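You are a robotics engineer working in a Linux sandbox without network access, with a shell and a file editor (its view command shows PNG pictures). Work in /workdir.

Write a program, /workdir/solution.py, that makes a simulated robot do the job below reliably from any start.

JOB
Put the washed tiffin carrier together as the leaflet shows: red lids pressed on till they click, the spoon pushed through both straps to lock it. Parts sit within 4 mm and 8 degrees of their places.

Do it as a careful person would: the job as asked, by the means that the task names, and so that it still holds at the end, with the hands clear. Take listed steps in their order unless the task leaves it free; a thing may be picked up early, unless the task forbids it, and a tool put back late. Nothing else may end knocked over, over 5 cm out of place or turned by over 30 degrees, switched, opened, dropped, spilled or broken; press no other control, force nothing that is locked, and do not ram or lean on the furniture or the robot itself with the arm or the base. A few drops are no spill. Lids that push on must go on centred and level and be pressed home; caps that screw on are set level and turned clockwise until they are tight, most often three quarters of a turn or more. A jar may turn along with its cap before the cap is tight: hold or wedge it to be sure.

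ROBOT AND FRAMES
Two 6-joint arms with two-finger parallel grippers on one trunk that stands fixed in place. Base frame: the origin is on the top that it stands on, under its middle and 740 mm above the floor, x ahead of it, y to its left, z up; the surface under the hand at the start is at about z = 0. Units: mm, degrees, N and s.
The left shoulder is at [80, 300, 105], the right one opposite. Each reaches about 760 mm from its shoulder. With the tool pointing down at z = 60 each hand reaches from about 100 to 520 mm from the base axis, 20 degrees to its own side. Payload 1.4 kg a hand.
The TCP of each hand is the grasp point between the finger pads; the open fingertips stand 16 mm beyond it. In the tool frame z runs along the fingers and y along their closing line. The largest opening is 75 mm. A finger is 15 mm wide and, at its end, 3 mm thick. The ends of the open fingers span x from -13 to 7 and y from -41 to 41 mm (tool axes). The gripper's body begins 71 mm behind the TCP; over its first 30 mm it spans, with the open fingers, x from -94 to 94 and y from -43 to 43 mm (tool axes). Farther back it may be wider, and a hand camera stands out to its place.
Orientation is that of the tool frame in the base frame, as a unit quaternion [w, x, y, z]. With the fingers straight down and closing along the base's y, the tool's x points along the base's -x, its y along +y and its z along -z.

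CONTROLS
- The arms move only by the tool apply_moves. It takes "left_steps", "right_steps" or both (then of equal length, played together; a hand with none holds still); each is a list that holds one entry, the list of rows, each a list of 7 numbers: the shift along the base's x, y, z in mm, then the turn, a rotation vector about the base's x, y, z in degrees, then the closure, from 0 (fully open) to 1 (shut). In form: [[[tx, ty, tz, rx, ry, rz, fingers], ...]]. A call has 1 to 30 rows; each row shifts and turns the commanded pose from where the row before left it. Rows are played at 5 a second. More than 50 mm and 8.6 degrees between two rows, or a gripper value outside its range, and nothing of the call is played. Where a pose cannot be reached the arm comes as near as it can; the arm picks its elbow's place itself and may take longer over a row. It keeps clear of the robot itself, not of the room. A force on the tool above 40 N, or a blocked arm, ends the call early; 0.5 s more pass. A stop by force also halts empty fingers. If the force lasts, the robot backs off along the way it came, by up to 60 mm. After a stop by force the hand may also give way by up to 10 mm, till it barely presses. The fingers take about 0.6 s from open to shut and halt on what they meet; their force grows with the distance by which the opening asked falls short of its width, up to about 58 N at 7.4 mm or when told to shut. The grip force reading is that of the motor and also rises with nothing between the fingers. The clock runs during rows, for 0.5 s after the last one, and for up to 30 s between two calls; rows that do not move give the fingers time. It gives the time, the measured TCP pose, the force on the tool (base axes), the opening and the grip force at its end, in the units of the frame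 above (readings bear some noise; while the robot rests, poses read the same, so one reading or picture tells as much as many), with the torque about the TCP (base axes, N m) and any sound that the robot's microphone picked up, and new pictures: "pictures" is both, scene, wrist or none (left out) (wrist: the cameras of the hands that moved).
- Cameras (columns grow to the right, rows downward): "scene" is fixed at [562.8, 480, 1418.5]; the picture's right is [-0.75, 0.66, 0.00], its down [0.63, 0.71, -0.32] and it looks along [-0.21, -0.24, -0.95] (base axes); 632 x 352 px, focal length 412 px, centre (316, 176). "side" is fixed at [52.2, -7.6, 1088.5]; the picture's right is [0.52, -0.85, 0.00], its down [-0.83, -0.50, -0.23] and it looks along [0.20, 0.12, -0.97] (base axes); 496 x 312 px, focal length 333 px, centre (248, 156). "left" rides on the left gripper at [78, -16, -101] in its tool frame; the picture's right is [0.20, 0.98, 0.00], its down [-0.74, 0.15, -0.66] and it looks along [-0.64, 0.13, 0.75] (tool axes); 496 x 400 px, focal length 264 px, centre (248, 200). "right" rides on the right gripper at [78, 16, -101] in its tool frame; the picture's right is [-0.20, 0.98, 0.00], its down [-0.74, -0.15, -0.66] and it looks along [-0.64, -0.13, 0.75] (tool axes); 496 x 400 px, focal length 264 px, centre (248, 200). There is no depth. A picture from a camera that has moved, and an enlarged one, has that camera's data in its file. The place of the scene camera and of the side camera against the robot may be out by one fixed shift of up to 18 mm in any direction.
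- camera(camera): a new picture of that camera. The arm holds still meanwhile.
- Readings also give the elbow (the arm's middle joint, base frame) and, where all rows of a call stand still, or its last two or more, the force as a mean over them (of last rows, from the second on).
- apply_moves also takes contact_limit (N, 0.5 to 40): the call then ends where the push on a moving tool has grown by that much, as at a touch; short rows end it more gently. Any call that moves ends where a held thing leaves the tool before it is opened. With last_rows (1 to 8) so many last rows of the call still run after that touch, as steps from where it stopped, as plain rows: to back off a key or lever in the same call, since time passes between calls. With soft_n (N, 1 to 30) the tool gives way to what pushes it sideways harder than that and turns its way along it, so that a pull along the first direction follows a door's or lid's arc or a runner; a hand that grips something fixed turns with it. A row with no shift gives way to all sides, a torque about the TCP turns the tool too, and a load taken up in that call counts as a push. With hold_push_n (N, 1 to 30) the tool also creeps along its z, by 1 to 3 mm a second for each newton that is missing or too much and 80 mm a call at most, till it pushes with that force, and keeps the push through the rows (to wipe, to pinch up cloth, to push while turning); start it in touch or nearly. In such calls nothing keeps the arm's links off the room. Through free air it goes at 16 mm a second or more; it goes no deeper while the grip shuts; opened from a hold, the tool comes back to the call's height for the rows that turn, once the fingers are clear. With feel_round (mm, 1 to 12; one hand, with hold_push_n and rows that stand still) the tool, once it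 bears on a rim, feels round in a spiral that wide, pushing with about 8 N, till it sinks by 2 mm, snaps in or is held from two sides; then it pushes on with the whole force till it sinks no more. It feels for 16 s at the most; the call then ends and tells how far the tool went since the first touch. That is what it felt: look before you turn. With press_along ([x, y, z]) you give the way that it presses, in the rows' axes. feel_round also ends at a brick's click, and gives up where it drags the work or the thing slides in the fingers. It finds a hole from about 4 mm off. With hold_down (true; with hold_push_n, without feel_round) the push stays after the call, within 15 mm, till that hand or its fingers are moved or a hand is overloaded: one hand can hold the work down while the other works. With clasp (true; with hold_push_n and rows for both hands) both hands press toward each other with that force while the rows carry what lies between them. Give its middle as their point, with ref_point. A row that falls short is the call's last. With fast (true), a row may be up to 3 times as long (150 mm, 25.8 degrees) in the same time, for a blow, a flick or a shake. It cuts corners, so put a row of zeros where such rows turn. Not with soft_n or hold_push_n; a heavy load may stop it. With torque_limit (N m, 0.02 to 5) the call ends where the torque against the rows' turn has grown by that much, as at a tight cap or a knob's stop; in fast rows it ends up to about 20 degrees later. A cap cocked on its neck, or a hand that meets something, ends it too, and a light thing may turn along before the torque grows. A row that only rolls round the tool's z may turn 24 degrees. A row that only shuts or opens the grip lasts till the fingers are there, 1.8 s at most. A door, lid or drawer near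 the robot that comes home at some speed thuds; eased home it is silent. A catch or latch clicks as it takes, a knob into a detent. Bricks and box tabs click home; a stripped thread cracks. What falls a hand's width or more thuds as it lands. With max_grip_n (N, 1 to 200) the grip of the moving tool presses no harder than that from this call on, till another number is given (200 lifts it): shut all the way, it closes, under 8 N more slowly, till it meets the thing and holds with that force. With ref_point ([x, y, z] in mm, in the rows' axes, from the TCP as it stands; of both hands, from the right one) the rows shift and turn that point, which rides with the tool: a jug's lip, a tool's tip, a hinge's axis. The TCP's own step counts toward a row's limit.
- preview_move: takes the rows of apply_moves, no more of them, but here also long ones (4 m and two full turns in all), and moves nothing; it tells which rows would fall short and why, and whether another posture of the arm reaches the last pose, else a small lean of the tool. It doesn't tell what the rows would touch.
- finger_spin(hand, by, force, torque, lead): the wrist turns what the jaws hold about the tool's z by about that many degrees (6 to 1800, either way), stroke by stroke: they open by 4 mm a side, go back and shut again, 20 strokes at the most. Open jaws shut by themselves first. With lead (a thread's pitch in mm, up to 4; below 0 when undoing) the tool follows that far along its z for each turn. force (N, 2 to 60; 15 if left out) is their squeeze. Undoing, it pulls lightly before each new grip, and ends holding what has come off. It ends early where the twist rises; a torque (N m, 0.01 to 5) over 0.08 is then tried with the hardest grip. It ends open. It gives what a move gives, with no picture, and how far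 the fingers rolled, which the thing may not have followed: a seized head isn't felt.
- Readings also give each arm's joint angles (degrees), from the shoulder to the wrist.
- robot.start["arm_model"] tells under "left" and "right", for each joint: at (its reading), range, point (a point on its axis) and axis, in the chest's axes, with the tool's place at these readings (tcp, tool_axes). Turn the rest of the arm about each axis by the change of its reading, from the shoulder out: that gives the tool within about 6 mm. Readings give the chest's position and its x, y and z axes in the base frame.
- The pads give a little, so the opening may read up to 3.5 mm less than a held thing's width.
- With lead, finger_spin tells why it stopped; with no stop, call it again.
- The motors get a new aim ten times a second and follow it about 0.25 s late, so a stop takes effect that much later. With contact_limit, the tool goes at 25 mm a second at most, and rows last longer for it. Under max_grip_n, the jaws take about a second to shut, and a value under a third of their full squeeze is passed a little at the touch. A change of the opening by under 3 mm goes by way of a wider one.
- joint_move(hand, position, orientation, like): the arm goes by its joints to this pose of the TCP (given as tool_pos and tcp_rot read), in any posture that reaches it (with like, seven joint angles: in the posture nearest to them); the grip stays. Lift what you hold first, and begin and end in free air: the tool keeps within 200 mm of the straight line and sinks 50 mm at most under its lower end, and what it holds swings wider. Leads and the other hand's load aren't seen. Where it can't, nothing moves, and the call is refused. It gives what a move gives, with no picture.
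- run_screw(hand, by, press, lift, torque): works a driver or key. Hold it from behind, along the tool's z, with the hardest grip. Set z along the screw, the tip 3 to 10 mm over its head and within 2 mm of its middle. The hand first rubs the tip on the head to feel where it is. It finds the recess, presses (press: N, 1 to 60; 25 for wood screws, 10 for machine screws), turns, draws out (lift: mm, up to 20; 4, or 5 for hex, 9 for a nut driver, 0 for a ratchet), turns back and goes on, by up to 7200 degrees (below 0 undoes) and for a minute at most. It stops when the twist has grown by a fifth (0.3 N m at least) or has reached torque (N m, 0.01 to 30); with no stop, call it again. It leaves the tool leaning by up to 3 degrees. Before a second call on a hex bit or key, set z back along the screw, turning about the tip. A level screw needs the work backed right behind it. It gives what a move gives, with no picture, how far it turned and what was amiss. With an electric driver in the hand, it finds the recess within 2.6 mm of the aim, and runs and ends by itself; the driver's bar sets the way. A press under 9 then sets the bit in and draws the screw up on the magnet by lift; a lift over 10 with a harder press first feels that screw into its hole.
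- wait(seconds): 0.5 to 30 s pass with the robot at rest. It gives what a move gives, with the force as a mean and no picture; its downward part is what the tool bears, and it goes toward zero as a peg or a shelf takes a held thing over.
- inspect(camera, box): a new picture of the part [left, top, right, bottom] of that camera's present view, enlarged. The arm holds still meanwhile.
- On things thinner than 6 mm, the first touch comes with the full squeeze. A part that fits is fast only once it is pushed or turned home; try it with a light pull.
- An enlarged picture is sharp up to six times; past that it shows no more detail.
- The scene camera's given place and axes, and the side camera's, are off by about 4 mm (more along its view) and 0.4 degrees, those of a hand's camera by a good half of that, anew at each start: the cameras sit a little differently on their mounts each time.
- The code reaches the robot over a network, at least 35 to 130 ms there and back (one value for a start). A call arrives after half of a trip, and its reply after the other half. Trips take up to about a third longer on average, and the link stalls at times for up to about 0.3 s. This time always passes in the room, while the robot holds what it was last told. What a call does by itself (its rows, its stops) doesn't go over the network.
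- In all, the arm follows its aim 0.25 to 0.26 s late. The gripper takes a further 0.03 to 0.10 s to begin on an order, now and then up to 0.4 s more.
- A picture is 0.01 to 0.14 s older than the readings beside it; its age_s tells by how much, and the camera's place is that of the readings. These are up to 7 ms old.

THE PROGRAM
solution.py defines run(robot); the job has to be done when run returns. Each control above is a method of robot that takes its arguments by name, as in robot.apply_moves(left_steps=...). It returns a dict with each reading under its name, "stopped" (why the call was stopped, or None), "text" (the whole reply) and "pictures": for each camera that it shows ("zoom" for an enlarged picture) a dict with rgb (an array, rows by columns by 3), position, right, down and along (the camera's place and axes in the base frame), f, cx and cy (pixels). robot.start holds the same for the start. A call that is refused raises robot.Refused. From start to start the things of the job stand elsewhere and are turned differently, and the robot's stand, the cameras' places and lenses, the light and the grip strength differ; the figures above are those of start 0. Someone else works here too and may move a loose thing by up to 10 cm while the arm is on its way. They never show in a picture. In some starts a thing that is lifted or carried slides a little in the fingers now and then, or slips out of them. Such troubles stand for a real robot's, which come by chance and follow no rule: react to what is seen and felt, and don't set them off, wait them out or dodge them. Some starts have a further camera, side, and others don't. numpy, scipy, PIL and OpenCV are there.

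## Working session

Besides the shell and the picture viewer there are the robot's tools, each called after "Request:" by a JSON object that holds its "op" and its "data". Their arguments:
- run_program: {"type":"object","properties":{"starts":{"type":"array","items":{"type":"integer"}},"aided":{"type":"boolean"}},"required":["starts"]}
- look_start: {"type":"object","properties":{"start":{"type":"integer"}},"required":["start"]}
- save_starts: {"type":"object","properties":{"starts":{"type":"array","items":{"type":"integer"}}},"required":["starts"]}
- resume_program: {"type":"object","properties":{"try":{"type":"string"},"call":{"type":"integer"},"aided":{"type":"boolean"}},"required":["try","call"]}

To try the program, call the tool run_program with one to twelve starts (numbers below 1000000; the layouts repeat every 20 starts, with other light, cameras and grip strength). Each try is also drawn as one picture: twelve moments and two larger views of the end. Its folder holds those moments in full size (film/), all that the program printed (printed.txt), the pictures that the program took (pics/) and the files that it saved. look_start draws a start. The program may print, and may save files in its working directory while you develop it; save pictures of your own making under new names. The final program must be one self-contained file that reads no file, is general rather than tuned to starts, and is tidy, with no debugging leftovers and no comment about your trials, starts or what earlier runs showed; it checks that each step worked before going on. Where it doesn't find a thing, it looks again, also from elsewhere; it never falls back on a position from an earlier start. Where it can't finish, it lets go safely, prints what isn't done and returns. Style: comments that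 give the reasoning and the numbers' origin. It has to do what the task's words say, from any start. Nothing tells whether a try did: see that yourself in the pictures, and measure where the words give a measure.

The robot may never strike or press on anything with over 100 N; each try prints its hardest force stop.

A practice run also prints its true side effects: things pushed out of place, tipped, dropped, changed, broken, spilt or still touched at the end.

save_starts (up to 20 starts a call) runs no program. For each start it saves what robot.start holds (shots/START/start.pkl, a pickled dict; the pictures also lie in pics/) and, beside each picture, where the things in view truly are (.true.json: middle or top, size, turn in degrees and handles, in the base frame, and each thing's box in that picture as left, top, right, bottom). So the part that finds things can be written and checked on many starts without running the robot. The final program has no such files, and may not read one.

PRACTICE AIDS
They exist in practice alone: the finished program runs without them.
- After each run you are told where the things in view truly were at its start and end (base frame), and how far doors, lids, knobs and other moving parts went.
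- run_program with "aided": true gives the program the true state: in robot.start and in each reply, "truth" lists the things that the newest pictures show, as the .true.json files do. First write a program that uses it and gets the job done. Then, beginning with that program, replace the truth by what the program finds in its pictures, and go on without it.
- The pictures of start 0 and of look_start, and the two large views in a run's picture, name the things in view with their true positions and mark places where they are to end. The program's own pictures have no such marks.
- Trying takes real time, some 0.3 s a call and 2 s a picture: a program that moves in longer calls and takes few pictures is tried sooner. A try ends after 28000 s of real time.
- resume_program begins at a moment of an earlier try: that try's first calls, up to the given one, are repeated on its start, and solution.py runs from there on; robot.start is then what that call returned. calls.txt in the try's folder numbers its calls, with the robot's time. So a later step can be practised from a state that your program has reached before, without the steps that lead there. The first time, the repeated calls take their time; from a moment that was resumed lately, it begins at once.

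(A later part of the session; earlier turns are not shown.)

```bash
cd /workdir && wc -l src/*.py
```

```text
   161 src/a_geometry.py
   217 src/b_shapes0.py
   216 src/b_shapes1.py
   231 src/c_vision.py
   114 src/d_kinds.py
    72 src/d_overview.py
   198 src/d_planning0.py
   171 src/d_tracking.py
    87 src/e_arm.py
   296 src/f_cell.py
   220 src/g_finding.py
   621 src/h_handling.py
   156 src/i_job.py
    10 src/j_run.py
    93 src/z_debug.py
  2863 total
```

```bash
cd /workdir && cat src/h_handling.py
```

```text
# ======================================================================================
# Picking parts up and setting them down
# ======================================================================================

HOVER = 60.0  # from this far above a part, the hand's camera sees all of it
SPARE, LET_GO = 14.0, 6.0  # the opening beyond a part's width, to take it and to leave it
GUARD = 25.0  # N; ends a move at a touch, and is more than the joints' friction shows
BORNE = 6.0  # N; with this much more force a part is known to rest on something
# How far a part may have shifted unseen: in its own axes, in the stack or as it was let go ...
JOSTLED, BRUSHED = variances(0.4, 0.4, 0, 0, 0, 0.4), variances(4, 4, 0, 0, 0, 4)
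ASKEW = variances(4, 4, 4, 7, 7, 7)
# ... and in the tool's axes, as the pads closed on it or as it slid between them.
PINCHED, SLID = variances(1.5, 1.5, 0.5, 1, 1.5, 3), variances(4, 0.5, 4, 1.5, 7, 3)
CREPT = variances(0.1, 0, 0.1, 0, 0.2, 0)


def levelled(frame):
    return upright(*frame[:3, 3], yaw_of(frame))


def in_hand(play, part):
    """A play that is given in the tool's axes, in those of the held part."""
    return passed_down(part.local) @ play @ passed_down(part.local).T


def shortfall(eases, enough):
    """By how much each ease is less than enough, or than the best one where none is enough."""
    return np.maximum(np.clip(eases.max(), -20, enough) - eases, 0)


def spaced(start, end, stride):
    """From start to end in equal steps no longer than the stride, without the start."""
    return np.linspace(start, end, int(np.ceil(abs(end - start) / stride)) + 1)[1:]


class Seat:
    """The place of a part: at `offset` in the axes of `base`, and turned by `yaw` against `guide`.

    The part comes in from `rise` away. At the distances in `gates` it enters something tight,
    with `room` to either side; up to the first of them it keeps `swerve` aside. It is let go
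    `early` before its place, or pressed till it clicks. A way in is a turn of the part and a
    lean that it may start with, where the arm's reach ends.
    """

    axis = UP  # against the way in, in the part's axes
    leans = (0,)
    tips = np.zeros((1, 3))  # the points of the part that have to pass a gate
    focus = None  # the spot that the free hand's camera has to watch, if any
    attempts = 10  # at each gate
    play = ASKEW  # how far off its place the part is looked for, once it is let go

    def __init__(self, kind, base, offset, gates, room, rise=HOVER, guide=None, yaw=0.0, early=0.0, swerve=0.0):
        self.kind, self.base, self.offset, self.guide, self.yaw = kind, base, offset, guide or base, yaw
        self.gates, self.room, self.rise, self.early, self.swerve = gates, room, rise, early, swerve
        self.clicks = kind is POT_LID
        self.ways = list(itertools.product(self.turns(), self.leans))
        self.choice, self.ease = 0, 0.0  # the chosen way
        self.part, self.hold, self.rated_hold = None, None, None  # the part, and its pose in the tool's axes
        self.drag = 2.0  # N; what the joints' friction shows as while the part goes in freely
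        self.slack = 0.5 if room > 1.5 or self.clicks else 0.3  # degrees by which the wrist may be off

    def turns(self):
        return self.kind.turns

    @property
    def way(self):
        return self.ways[self.choice]

    @property
    def pose(self):
        return upright(*carry(levelled(self.base.pose), self.offset), yaw_of(self.guide.pose) + self.yaw)

    @property
    def back(self):
        return (self.pose @ self.way[0])[:3, :3] @ self.axis

    def on_way(self, way, distance):
        """The part's pose at a distance along a way, in the seat's axes."""
        turn, lean = way
        before = distance - self.gates[0]
        lean *= np.interp(before, (6, self.rise - self.gates[0]), (0, 1))
        return shifted(turn @ pose(turn=(0, lean, 0)), (0, self.swerve * (before > 4), distance))

    def all_ways(self):
        """The part's poses along each way, and what each way costs."""
        distances = np.linspace(self.early, self.rise, max(3, int(self.rise / 20) + 1))
        poses = self.pose @ np.array([[self.on_way(way, distance) for distance in distances] for way in self.ways])
        return poses, np.array([abs(lean) / 5 for _, lean in self.ways])

    def tool(self, distance, aside=np.eye(4)):
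        """The tool's pose that has the held part this far from its place."""
        return self.pose @ self.on_way(self.way, distance) @ aside @ inverse(self.hold)

    def point(self, distance):
        """The point of the held part that matters most there, in the tool's axes."""
        return self.hold[:3, 3]

    def next_trial(self, gate, failures):
        """If a part catches again and again, the pictures are a little off: it feels round in a spiral."""
        angle = np.radians(137.5 * failures)
        across = np.linalg.svd([self.axis])[2][1:]
        return pose(0.65 * self.room * np.sqrt(failures - 1) * np.array([np.cos(angle), np.sin(angle)]) @ across)

    def shows_slips(self, own_camera):
        """Whether a picture can be trusted if it has the part elsewhere in the hand than believed.

        Down in its tin, a pot's rim is easily taken for the tin's.
        """
        return self.kind is not POT or self.misfit()[0] > 30

    def left_to_watcher(self):
        """The doubt about the held part that only the free hand's camera can remove."""
        return np.zeros((6, 6))

    def is_snagged(self):
        return False

    def off(self):
        """The part's pose in the axes that it has in its place."""
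        home = inverse(levelled(self.base.pose)) @ self.pose @ self.on_way(self.way, 0)
        return inverse(self.base.pose @ home) @ self.part.pose

    def misfit(self):
        """How far the part is from its place: along the way in, aside of it, in lean and in turn."""
        off = self.off()
        turn = abs(wrapped(yaw_of(off), self.kind.period)) if self.kind.period else 0.0
        return (carry(off, self.tips) @ self.axis).max(), norm(np.cross(off[:3, 3], self.axis)), lean_of(off), turn

    def is_filled(self):
        """Within the job's 4 mm and 8 degrees, less what the pictures may be off by."""
        along, aside, lean, turn = self.misfit()
        return abs(along) < 2.5 and aside < max(3.3, self.room) and lean < 4 and turn < 6


class Tier(Seat):
    """The place of a tin or of the top lid, which comes down between the straps with 5 mm to either side."""

    def tool(self, distance, aside=np.eye(4)):
        """It keeps to their middle at first, since the tier below may sit 3 mm off that."""
        middle = (self.guide.place - self.pose[:3, 3]) * (1, 1, 0)
        return shifted(super().tool(distance, aside), middle * np.interp(distance, (10, 25), (0, 1)))

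    def is_snagged(self):
        """On a strap's top it tips in the fingers, and a prong on the wrong side of a strap holds it aside."""
        along, aside, lean, turn = self.misfit()
        return along < self.rise - 6 and max(lean, turn, aside * (along < 10)) > 5


class Grooves(Seat):
    """A divider's place. Once it is well into its grooves it is let go, and slides home by itself."""

    leans, attempts = (0, -10, 10), 16
    FEEL = np.array([0, 0, 1, -1, 0, 1, -1, 2, -2, 1, -1, 2, -2, 0, 3, -3, 0])
    catches = 0  # how often each end has stayed on top

    @property
    def tips(self):
        return self.kind.shape.bounds * (1, 0, 0)

    @property
    def focus(self):
        return self.pose[:3, 3] + DIVIDER_HEIGHT * UP

    def next_trial(self, gate, failures):
        """Each end feels for its own groove; one that got in keeps its place."""
        if gate < self.gates[0]:  # the grooves guide it by now, but the two notches have to meet
            return pose((0.5 * self.FEEL[failures], 0, 0))
        heights = carry(self.off(), self.tips)[:, 2]
        self.catches = self.catches * (failures > 1) + (heights > heights.max() - 2)
        rear, front = self.room * self.FEEL[self.catches]
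        return upright(0.5 * (failures % 3 - 1), (rear + front) / 2, 0, np.degrees((front - rear) / np.ptp(self.tips)))


class Windows(Seat):
    """The spoon's place. It comes in level from either side, and may start a little rolled."""

    axis, leans, play = np.array([1.0, 0, 0]), (0, -7, 7), None
    HOME = 12.3  # as in the leaflet: the tip stands out by 20 mm, and the bowl stops just short of the strap

    @property
    def focus(self):
        return carry(self.pose @ self.way[0], (35, 0, 0))

    def turns(self):
        return FRAME.turns

    def on_way(self, way, distance):
        """It goes through the middle of the windows, and in the end lies on their sills."""
        turn, roll = way
        lift = (WINDOW_HIGH - WINDOW_LOW - SHAFT) / 2 * (distance > 0)
        return turn @ pose((self.HOME + distance, 0, lift), (roll * distance / self.rise, 0, 0))

    def point(self, distance):
        """The tip; once that is through the first window, midway between the two."""
        return carry(self.hold, (SPOON_TIP + max(self.gates[0] - distance, 0) / 2, 0, 0))

    def shows_slips(self, own_camera):
        """Too little of the shiny shaft shows from the side, or between the straps; and there they guide it."""
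        return own_camera and self.misfit()[0] > self.gates[0] - 10

    def left_to_watcher(self):
        """The holding hand's camera looks along the spoon. How far in it is shows once the watcher sees the bowl."""
        return variances(2 * (14 < self.misfit()[0] < 85), 0, 0, 0, 0, 0)

    def next_trial(self, gate, failures):
        """The tip feels round, while the shaft stays put where it will pass the first window."""
        tip, span = super().next_trial(gate, failures)[:3, 3], STRAP_IN + STRAP_OUT
        pivot = pose((SPOON_TIP + span, 0, 0))
        return pivot @ pose(turn=np.degrees(np.cross(tip, self.axis) / span)) @ inverse(pivot)


class Handling(Finding):
    """The cell with its ways to take and leave parts."""

    watcher = None  # the free arm, while its camera looks on

    # ---- rating grips

    def rate(self, arm, ways, grips, opening, without=()):
        """For each way of a part and each grip, the ease with which an arm follows."""
        tools = ways[:, None] @ grips[:, None]
        return self.reach(arm, opening, without, alone=True).ease(tools.reshape(-1, *tools.shape[2:])).reshape(tools.shape[:2])

    def rate_pick(self, arm, part, at=None):
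        """Ease for each turn and grip.

        The fingertips may come close to the floor, so they are rated a little higher. But as they
        shut they mustn't catch anything else, such as a tray's rim or a tin's wall.
        """
        kind = part.kind
        turned = levelled(part.pose if at is None else at) @ kind.turns
        ways = np.stack([shifted(turned, height * UP) for height in np.linspace(5, HOVER, 3)], axis=1)
        swept = [corner + (0, side * y, 0) for corner in FINGER_END for side in BOTH
                 for y in np.arange(kind.thinnest / 2, (kind.width + SPARE) / 2 + 4, 2)]
        swept = carry((turned[:, None] @ kind.grips).reshape(-1, 4, 4), swept)
        caught = Obstacles(self.solids([part])).clearance(swept, np.zeros(swept.shape[1])) < 0.8
        return self.rate(arm, ways, kind.grips, kind.width + SPARE, [part]) - 10 * caught.reshape(len(turned), -1)

    def rate_seat(self, arm, seat, grips, without=()):
        """Ease for each way and grip."""
        ways, costs = seat.all_ways()
        return self.rate(arm, ways, grips, seat.kind.width + LET_GO, without) - costs[:, None]

    # ---- checking

    def shows(self, arm, part):
        return self.in_view(self.lenses[arm.name], arm.camera, part) > IN_VIEW

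    def look(self, arm, part, play, loose=None):
        return self.see(self.photograph(arm, part), arm.camera, part, play, loose)

    def look_at_stack(self, arm, picture, base, play, but=None):
        """Update what a picture shows of a stack's top, and of a part in it. Tells if any of that was seen.

        What shows most is asked first whether the stack has shifted. The frame is asked last, since
        any upright lines pass for its straps.
        """
        footing, seen = base.footing, False
        tops = sorted((part for part in self.parts if part.kind.radius and part.rides_on(footing) and part is not but),
                      key=lambda part: -part.place[2])[:3]
        shares = {part: self.in_view(picture, arm.camera, part) for part in (*tops, *base.lineage[:2], footing)}
        for part in sorted(shares, key=lambda part: (part is footing, -shares[part] * len(part.shape.points))):
            play = None if seen and part is footing else play
            if shares[part] > IN_VIEW / 2 and self.see(picture, arm.camera, part, play, footing, SEEN - 0.1 * seen):
                seen, play = True, None if part.kind.period else play
        return seen

    def look_over(self, arm, top, near):
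        """Make sure where a part or a stack stands. A tilted hand's camera doesn't see what is right below it."""
        looked = False
        for looker, posture in ((arm, near), (self.other(arm), REST)):
            self.rest(self.other(looker))
            for view in self.views_of(looker, top, posture)[:9:4]:
                self.travel(looker, view)
                if self.look_at_stack(looker, self.photograph(looker, *top.lineage), top, PUSHED):
                    return self.rest(self.other(arm))
                looked = True
        if looked:
            raise Lost(top.footing)

    def look_at_held(self, picture, looker, part, slips=True):
        """The grip's width tells that the part is there, so a poorer fit will do."""
        return self.see(picture, looker.camera, part, in_hand(SLID, part) if slips else None, enough=SEEN - 0.1)

    def look_at_seat(self, arm, seat):
        """Update the part and what it goes onto. Seen in one picture, the two share that camera's errors."""
        part, stack = seat.part, [] if seat.base is self.room else [seat.base]
        seen = expected = False
        self.belief.loosen(part, in_hand(CREPT, part))
        for looker in filter(None, (arm, self.watcher)):
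            picture = self.photograph(looker, part, *stack, settled=looker is not arm, focus=seat.focus)
            if stack and looker is self.watcher:
                self.look_at_stack(looker, picture, seat.base, BRUSHED)
                self.belief.loosen(part, seat.left_to_watcher())
            if self.in_view(picture, looker.camera, part) > IN_VIEW / 2:
                seen |= bool(self.look_at_held(picture, looker, part, seat.shows_slips(looker is arm)))
                expected |= self.shows(looker, part)
            if stack and looker is arm:
                self.look_at_stack(looker, picture, seat.base, BRUSHED)
        if stack and expected and not seen:  # onto the table it can also be set by feel
            raise Trouble(f"the {part.kind.name} isn't seen in the hand")
< truncated lines 303-353 >
...k(arm, part, PUSHED) and self.shows(arm, part):
                raise Lost(part)
            self.settle(arm, tool(height), tolerance)
            if any(self.glide(arm, tool(step), contact_limit=GUARD) for step in spaced(height, lower, 15)):
                raise Trouble(f"the fingers met something on their way to the {part.kind.name}")
        self.settle(arm, tool(), 1.0, tries=3)
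        self.set_opening(arm, 0)
        # The pads give, so a thick part reads narrower than it is, unless something else is pinched with it.
        if not part.kind.fills(arm.width) or arm.width > max(part.kind.width, 6.5):
            arm.shunned.append(arm.joints)
            raise Trouble(f"the fingers closed to {arm.width:.1f} mm on the {part.kind.name}")
        self.leave_fixtures(part)
        seat = part.seat if part.parent else None
        self.belief.hand_over(part, arm.tool)
        self.belief.loosen(part, in_hand(PINCHED, part))
        # The pads centre the part between them, and a flat part also lies flat on them.
        self.belief.assume(arm.tool, part, grip, np.diag([0, 1 / 0.4 ** 2, 0, *np.array([1, 0, 1]) * part.kind.flat / 0.7 ** 2]))
        arm.held = part
        if seat:
            seat.hold = part.local
            self.back_out(arm, seat)
        else:
            self.withdraw(arm, HOVER)

    # ---- setting down

    def creep(self, arm, seat, start, end, aside):
        """Move the held part on in short steps. Tells if something bore it or stood in its way."""
        back, sag = seat.back, arm.sag
        for distance in spaced(start, end, 1.2 if seat.room < 1 else 2.2):
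            goal, point = seat.tool(distance, aside), seat.point(distance)
            if self.glide(arm, goal, point, seat.slack) or (arm.force @ back > seat.drag + BORNE and arm.miss(goal, point)[0] @ back < -1):
                arm.sag = sag
                return True
        return False

    def press(self, arm):
        """Push straight down, by aiming ever deeper, till there is a click or far more force than one takes."""
        for _ in range(8):
            deeper = joints_for(arm.side, shifted(tool_pose(arm.side, arm.aim), -1.5 * UP))
            if arm.force[2] > (12 if "snap" in self.heard else 24) or self.play(arm, [deeper]):
                break
        return "snap" in self.heard

    def enter(self, arm, seat, gate):
        """Bring the held part from just before a gate through it; after the last one, to its place.

        Returns how far it then is from its place.
        """
        home, watched, aside = gate < 10, seat.focus is not None, np.eye(4)
        for attempt in range(seat.attempts):
            self.look_at_seat(arm, seat)
            self.settle(arm, seat.tool(gate + 3, aside), max(seat.room / 2, 0.5), seat.point(gate + 3), seat.slack)
            self.heard = ""
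            borne = self.creep(arm, seat, gate + 3, -4 if home else gate - 4.5, aside)
            if seat.base is self.room or not (borne or home or watched):
                return gate - 4.5
            for part in seat.base.lineage:
                self.belief.loosen(part, JOSTLED)
            if seat.clicks:
                if self.press(arm):
                    return 0.0
            else:
                self.look_at_seat(arm, seat)
                along, _, lean, _ = seat.misfit()
                say("   enter", gate, attempt, borne, np.array(seat.misfit()), step_between(np.eye(4), seat.off()))
                if along < (1.6 if home else gate - 2) and (watched or lean < 2.5):
                    return along
            aside = seat.next_trial(gate, attempt + 1)
            self.glide(arm, seat.tool(gate + 3), seat.point(gate + 3))
        raise Trouble(f"the {seat.kind.name} doesn't go into its place")

    def advance(self, arm, seat, start, end):
        """Bring the held part on along its way, where nothing should hold it up."""
        for distance in spaced(start, end, 25 if end > seat.gates[0] else 18):
            if self.glide(arm, seat.tool(distance), seat.point(distance), seat.slack, contact_limit=GUARD):
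                raise Trouble(f"the {seat.kind.name} met something on its way in")
            if distance > seat.gates[0]:
                seat.drag = np.clip(arm.force @ seat.back, seat.drag, 10)
            if seat.focus is not None and distance < seat.gates[0]:
                # The stack tips at less force than the arm can feel, so it is watched instead.
                self.look_at_seat(arm, seat)
                if seat.misfit()[0] > distance + 5:
                    raise Trouble(f"the {seat.kind.name} sticks on its way in")

    def bring_in(self, arm, seat):
        """Take the held part through all gates. If that fails, back out by the same way."""
        distance = seat.rise
        try:
            self.look_at_seat(arm, seat)
            self.settle(arm, seat.tool(distance), 2.0, seat.point(distance))
            for gate in seat.gates:
                self.advance(arm, seat, distance, gate + (5 if seat.swerve else 3))
                distance = self.enter(arm, seat, gate)
            if seat.gates[-1] >= 10:
                self.advance(arm, seat, distance, seat.early)
                self.settle(arm, seat.tool(seat.early), 1.2, seat.point(seat.early), tries=3)
        except Trouble:
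            if arm.held:
                self.back_out(arm, seat)
            raise

    def let_go(self, arm, seat):
        """Leave the held part where it is."""
        part, arm.sag = arm.held, np.zeros(6)
        self.play(arm, [arm.joints])  # it neither presses nor carries now, or the hand would jump as it opens
        arm.held, part.seat = None, seat
        self.belief.hand_over(part, None if seat.base is self.room else seat.base)
        if part.kind.flat and seat.base is self.room:
            # On its edge, a divider rights itself from a lean of up to 6 degrees. The fingers keep it
            # within that till it stands still, and then go far enough not to brush it.
            self.set_opening(arm, part.kind.width + 2.5)
            self.pause()
            self.set_opening(arm, 30)
        else:
            self.set_opening(arm, max(arm.width, part.kind.width) + LET_GO)
        self.settle_part(seat)

    def place(self, arm, seat):
        """Bring the held part to its place, leave it there and check it."""
        part = seat.part = arm.held
        seen = self.look_at_held(self.photograph(arm, part), arm, part)
        if not seen and self.shows(arm, part) and seat.base is not self.room:
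            raise Trouble(f"the {part.kind.name} isn't seen in the hand")
        self.rest(self.other(arm))
        self.choose_way(arm, seat)
        if seat.base is not self.room:
            self.look_over(arm, seat.base, arm.joints_to(seat.tool(seat.rise)))
            self.choose_way(arm, seat)
        self.travel(arm, arm.joints_to(seat.tool(seat.rise)))
        post, self.watcher = None if seat.focus is None else self.watch_post(arm, seat), None
        if post is not None:
            self.watcher = self.other(arm)
            self.travel(self.watcher, post)
        self.bring_in(arm, seat)
        self.let_go(arm, seat)
        self.rest(self.other(arm))
        self.withdraw(arm, HOVER)
        if not seat.clicks:
            self.check_seat(arm, seat)

    def choose_way(self, arm, seat):
        eases = self.rate_seat(arm, seat, inverse(seat.part.local)[None])[:, 0]
        if not np.isfinite(eases.max()):
            raise Trouble(f"the {seat.kind.name} sits badly in the hand")
        seat.choice, seat.ease = np.argmax(eases), eases.max()
        seat.hold = seat.rated_hold = seat.part.local
        say("   way", int(np.argmax(eases)), seat.way[1], eases.max())

    def follow_hold(self, arm, seat):
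        """The hand makes up for a part that has slid in it, as long as it then stays clear of things."""
        hold = seat.part.local
        if norm(step_between(inverse(seat.rated_hold), inverse(hold)).reshape(2, 3)).max() > 3:
            say("   slid", step_between(inverse(seat.rated_hold), inverse(hold)))
            if self.rate_seat(arm, seat, inverse(hold)[None])[seat.choice, 0] < min(seat.ease, 2) - 2:
                raise Trouble(f"the {seat.kind.name} has slid too far in the hand")
            seat.rated_hold = hold
        seat.hold = hold

    def settle_part(self, seat):
        """A part that is let go sinks onto its seat, somewhere within the room that it has there."""
        part, home = seat.part, seat.pose @ seat.on_way(seat.way, 0)
        if part.parent is not None:
            home = inverse(levelled(part.parent.pose)) @ home
        self.belief.reset(part, part.parent, home, seat.room / 2, seat.room / 2, 0.4, 0.3, 0.3, 1.0)

    def check_seat(self, arm, seat):
        part = seat.part
        seen = self.shows(arm, part) and self.look(arm, part, seat.play)
        for view in () if seen else self.views_of(arm, part, arm.joints)[:9:4]:
            self.travel(arm, view)
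            picture = self.photograph(arm, *part.lineage)
            if part.parent is not None:
                self.look_at_stack(arm, picture, part.parent, BRUSHED, but=part)
            if self.see(picture, arm.camera, part, seat.play):
                seen = True
                break
        say("   after", bool(seen), np.array(seat.misfit()))
        if not seen:
            raise Lost(part)
        if seat.base is not self.room and not seat.is_filled():
            raise Trouble(f"the {part.kind.name} doesn't sit right")

    # ---- choosing

    def stands(self, part):
        """Poses at which a part may be left for a while, with room round them and near both arms; the best first."""
        kind = part.kind
        others = Shape(*self.stand, Placed(self.room.shape.solids[0], self.room.pose),
                       *[other.solid for other in self.parts if not other.rides_on(part)])
        spots = np.array([(x, y, 0.0) for x in range(130, 520, 20) for y in range(-260, 261, 20)])
        if kind is SPOON:
            # The fingers have to reach below its bowl, so its neck is laid across a tray's rim.
            places = np.array([levelled(tray.pose) @ upright(*point[:2], TRAY_RIM + SHAFT / 2, 90 * tangent[0] + yaw)
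                               for tray in self.trays for point, tangent in zip(tray.shape.points[3::5], tray.shape.tangents[3::5])
                               for yaw in (-40, 0, 40, 140, 180, 220)]) @ pose((-SPOON_NECK, 0, 0))
            outlines = carry(places, kind.plan[::8])
            gaps = np.array([others.distance(outline).min() for outline in outlines])
            gaps[self.floor_at(outlines[:, norm(kind.plan[::8] - (SPOON_NECK, 0, 0)) > 30])[1].min(axis=1) < 8] = 0
            rests = [other.pose for other in self.parts if other.kind is RESTS and other.parent is None]
            places, gaps = np.array([*rests, *places]), np.append([70] * len(rests), gaps)
        else:
            spots[:, 2], from_rim = self.floor_at(spots)
            gaps = np.minimum(others.distance(spots + 4 * UP), others.distance(spots + 25 * UP)) - kind.radius - 6
            gaps[from_rim < kind.radius + 6] = 0
            yaws = range(0, kind.period, 30) if kind.period else [0]
            places, gaps = np.array([upright(*spot, yaw) for spot in spots for yaw in yaws]), np.repeat(gaps, len(yaws))
        worths = np.minimum(gaps, 70) - norm(places[:, :2, 3] - (280, 0)) / 6
        return places[[k for k in np.argsort(-worths, kind="stable") if gaps[k] > 12]]

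    def table_seat(self, kind, place):
        in_room = inverse(self.room.pose) @ place
        return Seat(kind, self.room, in_room[:3, 3], (3,), 4.0, yaw=yaw_of(in_room))

    def rate_picks(self, part, at=None):
        """Ease for each arm, turn and grip."""
        return np.array([self.rate_pick(arm, part, at) for arm in self.arms])

    def move_aside(self, part, lack_at, to_beat=np.inf):
        """Stand a part at a better place, if there is one; `lack_at` tells how much a place leaves to be wished."""
        kind, picks, best = part.kind, self.rate_picks(part), (to_beat,)
        lacks = shortfall(picks.max(axis=1) - kind.costs, AMPLE / 2)
        for count, place in enumerate(self.stands(part)[:150] if np.isfinite(lacks.min()) else ()):
            lack = lack_at(place)
            if lack < best[0]:
                totals = lack + lacks + np.maximum(AMPLE / 2 - self.rate_picks(part, place).max(axis=1), 0)
                if totals.min() < best[0]:
                    best = (totals.min(), *np.unravel_index(np.argmin(totals + kind.costs / 10), totals.shape), place)
            if len(best) > 1 and best[0] < 0.5 + count / 12:  # the longer the search, the less it asks
                break
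        if len(best) == 1:
            return False
        _, hand, grip, place = best
        say("move", kind.name, self.arms[hand].name, best[0], place[:3, 3], yaw_of(place), count)
        self.pick(self.arms[hand], part, kind.turns[np.argmax(picks[hand, :, grip])] @ kind.grips[grip])
        self.place(self.arms[hand], self.table_seat(kind, place))
        return True

    def fetch(self, seat, parts):
        """Take one of these parts with a hand and a grip that can also bring it to the seat.

        Where no hand can do both well, the part is first stood where one can.
        """
        def lack_at(place):
            return (lacks + np.maximum(AMPLE / 2 - self.rate_picks(part, place).max(axis=1), 0)).min()

        kind = seat.kind
        for moves in range(3):
            eases = np.array([self.rate_seat(arm, seat, kind.grips, parts if len(parts) == 1 else ()).max(axis=0) - kind.costs
                              for arm in self.arms])
            if not np.isfinite(eases.max()):
                raise Trouble(f"no hand can bring the {kind.name} to its place")
            lacks, choices = shortfall(eases, AMPLE / 2 if seat.room > 1 else AMPLE), []
            for part in parts:
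                picks = self.rate_picks(part)
                totals = lacks + shortfall(picks.max(axis=1), AMPLE / 2)
                worths = (2 * eases + picks.max(axis=1)) / 20 - totals
                hand, grip = np.unravel_index(np.argmax(worths), worths.shape)
                choices.append((worths[hand, grip], picks.max(), totals[hand, grip], part, self.arms[hand],
                                kind.turns[np.argmax(picks[hand, :, grip])] @ kind.grips[grip]))
            *_, lack, part, arm, grip = max(choices, key=lambda choice: choice[:2])
            say("fetch", kind.name, arm.name, "lack", lack, "seat", eases.max(axis=1), part.place, "tilt", 180 - lean_of(grip), grip[:3, 3])
            if lack > 2 and (not moves or lack == np.inf) and self.move_aside(part, lack_at, lack - 1.5):
                continue
            if lack < np.inf:
                self.pick(arm, part, grip)
                return arm
            break
        raise Trouble(f"no hand gets a good hold on the {kind.name}") if part.confirmed else Lost(part)
```

```bash
cd /workdir && sed -n 300,356p src/h_handling.py; cat src/i_job.py src/j_run.py
```

```text
                self.look_at_stack(looker, picture, seat.base, BRUSHED)
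        if stack and expected and not seen:  # onto the table it can also be set by feel
            raise Trouble(f"the {part.kind.name} isn't seen in the hand")
        if seat.is_snagged():
            raise Trouble(f"the {part.kind.name} has caught on a strap")
        self.follow_hold(arm, seat)

    def watch_post(self, arm, seat):
        """The posture from which the free hand's camera best sees the held part's side as it goes in, if there is one."""
        watcher, present = self.other(arm), arm.joints
        views = self.viewpoints(watcher, seat.focus, (200, 250, 320, 400), (10, 25, 40, 50, 60), askance=True)
        for distance in (seat.rise, *seat.gates, seat.early):
            arm.links.set_joints(arm.joints_to(seat.tool(distance)))
            views = views[self.reach_on_the_way(watcher).clearance(views) > ROOMY]
        worths = np.zeros(len(views))
        for distance in (seat.gates[0], seat.early):
            arm.links.set_joints(arm.joints_to(seat.tool(distance)))
            shares, eyes = self.sights(watcher, seat.part, views)
            worths += shares * np.abs(unit(eyes)[:, 1]) - norm(eyes) / 2000
        arm.links.set_joints(present)
        say("watch", len(views), worths.max(initial=-9))
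        return views[np.argmax(worths)] if worths.max(initial=0) > 0.12 else None

    # ---- taking

    def withdraw(self, arm, height):
        """Rise straight up, as far toward this height above the present place as the arm reaches."""
        here = arm.tool.pose
        heights = np.arange(0, height + 5, 5.0)
        within = joint_room(arm.joints_to(np.array([shifted(here, h * UP) for h in heights]))) > 1
        for step in spaced(0, heights[max(np.argmin(np.append(within, False)) - 1, 0)], 35):
            ended = self.glide(arm, shifted(here, step * UP))
            if ended:
                raise Trouble(f"the {arm.name} hand was stopped as it rose: {ended}")

    def back_out(self, arm, seat):
        """Draw the held part out of its seat by the way that it came."""
        for distance in spaced(min(seat.misfit()[0], seat.rise), seat.rise, 18):
            self.glide(arm, seat.tool(distance), seat.point(distance))

    def pick(self, arm, part, grip):
        """Take a part; `grip` is the tool's pose in the part's axes."""
        def tool(height=0.0):
            return pose(carry(part.pose, grip[:3, 3]) + height * UP, (levelled(part.pose) @ grip)[:3, :3])

        self.rest(self.other(arm))
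        if self.sights(arm, part, [arm.joints_to(tool(HOVER))])[0][0] < IN_VIEW:
            self.look_over(arm, part, arm.joints_to(tool(HOVER)))
        self.travel(arm, arm.joints_to(tool(HOVER)))
        self.set_opening(arm, part.kind.width + SPARE)
        # Just above the part the fingers can't touch it yet, whatever the first look got wrong.
        above = min(part.kind.height - carry(grip, FINGER_END)[:, 2].min() + 8, HOVER - 10)
        for height, lower, tolerance in ((HOVER, above, 2.5), (above, 3, 1.0)):
            if not self.look(arm, part, PUSHED) and self.shows(arm, part):
                raise Lost(part)
            self.settle(arm, tool(height), tolerance)
            if any(self.glide(arm, tool(step), contact_limit=GUARD) for step in spaced(height, lower, 15)):

# ======================================================================================
# The job
# ======================================================================================

THINGS = (YELLOW_TRAY, CREAM_TRAY, FRAME, TWO_WELL_TIN, TWO_WELL_TIN, GROOVED_TIN, *[POT] * 4, *[POT_LID] * 4,
          LONG_DIVIDER, SHORT_DIVIDER, FLAT_LID, KNOB_LID, HANDLE, SPOON)
HANDLE_LEVEL = 163.0  # the top of the knob, on which the handle's plate lies


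def follow_leaflet(frame, put):
    """Go through the leaflet's steps. `put` fills a seat, and returns the part that is then in it."""
    def tier(kind, below):
        step = 4.0 if below is frame else below.kind.height - TIN_FOOT
        level = below.place[2] - frame.place[2] + step
        # Its body has to go between the straps, a tin's prongs have to take them between them, and its foot has to nest.
        passes = (TIN_FOOT,) if kind is KNOB_LID else (TIN_FOOT, kind.height - 14)
        gates = [STRAP_TOP - level - height for height in passes] + [6]
        return put(Tier(kind, below, (0, 0, step), gates, 1.6, STRAP_TOP + 10 - level, frame))

    def fill(tin):
        pots = [put(Seat(POT, tin, (0, side * WELL, TIN_FLOOR), (3,), 2.2, 65)) for side in BOTH]
        for side, pot in zip(BOTH, pots):
            # A lid would pass the tin's rim with only 2 mm to spare, so it comes down nearer to the middle.
            put(Seat(POT_LID, pot, (0, 0, POT_HEIGHT - POT_LID_SKIRT), (8,), 1.2, guide=tin, swerve=-2.5 * side))
        return tin

    deep = tier(GROOVED_TIN, fill(tier(TWO_WELL_TIN, frame)))
    floor = (0, 0, TIN_FLOOR)
    put(Grooves(LONG_DIVIDER, deep, floor, (GROOVE_TOP - TIN_FLOOR,), 0.7, 72, early=9))
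    put(Grooves(SHORT_DIVIDER, deep, floor, (GROOVE_TOP - TIN_FLOOR, DIVIDER_HEIGHT / 2), 0.7, 72, yaw=90, early=6))
    put(Seat(FLAT_LID, deep, (0, 0, TIN_FLOOR + DIVIDER_HEIGHT), (25, 3), 1.9, 115))  # from above the straps
    tier(KNOB_LID, fill(tier(TWO_WELL_TIN, deep)))
    put(Seat(HANDLE, frame, (0, 0, HANDLE_LEVEL), (STRAP_TOP - HANDLE_LEVEL, 3), 1.6, 35))
    gates = [strap - SPOON_TIP - Windows.HOME for strap in (STRAP_OUT, -STRAP_IN)]
    put(Windows(SPOON, frame, (0, 0, WINDOW_LOW + SHAFT / 2), gates, 1.5, gates[0] + 22, early=0.1))


class Job(Handling):
    def __init__(self, robot):
        super().__init__(robot)
        self.undone = list(THINGS[3:])

    def clear_hands(self):
        """Open the empty hands that are down among the things, and raise them."""
        for arm in self.arms:
            if arm.tool.place[2] < 260:
                with contextlib.suppress(Trouble):  # if it can't rise, the next move plans its own way out
                    if not arm.held and arm.opening < arm.width + 1:
                        self.set_opening(arm, arm.width + LET_GO)
                    self.withdraw(arm, 40)

    def persist(self, step, *arguments):
        """Do a step; if something goes amiss, find out how things stand now and do it again."""
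        trouble = None
        for attempt in range(8):
            try:
                if trouble:
                    self.clear_hands()
                    if isinstance(trouble, Lost):
                        self.refind(trouble.part)
                    elif attempt % 2 == 0:
                        self.put_down()
                return step(*arguments)
            except Trouble as error:
                trouble = error
                say("TROUBLE", error)
        raise trouble

    def put_down(self):
        """Stand a held part on the table, so that it can be taken anew."""
        for arm in self.arms:
            if arm.held:
                best, most = None, -np.inf
                for place in self.stands(arm.held):
                    seat = self.table_seat(arm.held.kind, place)
                    ease = self.rate_seat(arm, seat, inverse(arm.held.local)[None]).max()
                    if ease > most:
                        best, most = seat, ease
                    if most > 0:
                        break
                if best is None:
                    raise Trouble(f"there is no place to put the {arm.held.kind.name} down")
                self.place(arm, best)

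    def put(self, seat):
        def step():
            if seat.base.footing in self.missing:
                self.known(FRAME)
            arm = next((arm for arm in self.arms if arm.held), None)
            askew = seat.part in self.parts and seat.part.parent is seat.base
            self.place(arm or self.fetch(seat, [seat.part] if askew else self.known(seat.kind)), seat)
            return seat.part

        part = self.persist(step)
        self.undone.remove(seat.kind)
        for arm in self.arms:
            arm.shunned.clear()
        return part

    def learn_arm(self, arm):
        frame = self.known(FRAME)[0]
        self.rest(self.other(arm))
        self.calibrate(arm, frame)
        return frame

    def rehearse(self, place, tolls):
        """What the hardest step would lack if the frame stood at this place. `tolls` holds one for each kind and arm."""
        def put(seat):
            if seat.kind in tolls:
                eases = np.array([self.rate_seat(arm, seat, seat.kind.grips) - seat.kind.costs - toll
                                  for arm, toll in zip(self.arms, tolls[seat.kind])])
                lacks.append(AMPLE * (seat.kind is not LONG_DIVIDER) - eases.max())  # it passes close by a strap anywhere
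                if seat.focus is not None and max(lacks) < AMPLE:
                    hand, seat.choice, grip = np.unravel_index(np.argmax(eases), eases.shape)
                    seat.hold = inverse(seat.kind.grips[grip])
                    seat.part = Part(seat.kind, self.arms[hand].tool, seat.hold)
                    lacks.append(AMPLE * (self.watch_post(self.arms[hand], seat) is None))
            self.parts.append(Part(seat.kind, seat.base, inverse(seat.base.pose) @ seat.pose @ seat.on_way(seat.way, 0)))
            return self.parts[-1]

        real, self.parts, lacks = self.parts, [Part(FRAME, None, place)], [0.0]
        follow_leaflet(self.parts[0], put)
        self.parts = real
        say("rehearse", place[:3, 3], round(yaw_of(place)), np.array(lacks))
        return max(lacks)

    def site_frame(self):
        """Leave the frame where it stands, unless a later step would be hard or out of reach there."""
        self.put_down()
        frame, tolls = self.known(FRAME)[0], {}
        # Small parts are easily passed from hand to hand; for a large one there may be no room on the table.
        for kind in (TWO_WELL_TIN, GROOVED_TIN, KNOB_LID, LONG_DIVIDER, SHORT_DIVIDER, HANDLE, SPOON):
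            takes = self.rate_picks(self.known(kind)[0]).max(axis=(1, 2)) > 0
            tolls[kind] = np.where(takes, 0, 6 if kind.circle else 0.5)
        lack = self.rehearse(frame.pose, tolls)
        if lack > AMPLE / 2:
            self.move_aside(frame, lambda place: self.rehearse(place, tolls), lack - 1.5)
        return frame

    def prepare(self):
        self.survey(THINGS)
        for arm in self.arms:
            self.persist(self.learn_arm, arm)
        return self.persist(self.site_frame)

    def assemble(self, frame):
        follow_leaflet(frame, self.put)
        for arm in self.arms:
            self.rest(arm)

    def give_up(self):
        """Leave the hands empty and clear, as far as that can be done."""
        for step in (self.clear_hands, self.put_down, *[functools.partial(self.rest, arm) for arm in self.arms]):
            with contextlib.suppress(Trouble):
                step()


def run(robot):
    job = Job(robot)
    try:
        job.assemble(job.prepare())
        print("The tiffin carrier is put together and locked.")
    except (Trouble, Missing, robot.Refused) as reason:
        job.give_up()
        print(f"Not done, because {reason}. Still to be put in: {', '.join(kind.name for kind in job.undone) or 'nothing'}.")
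```

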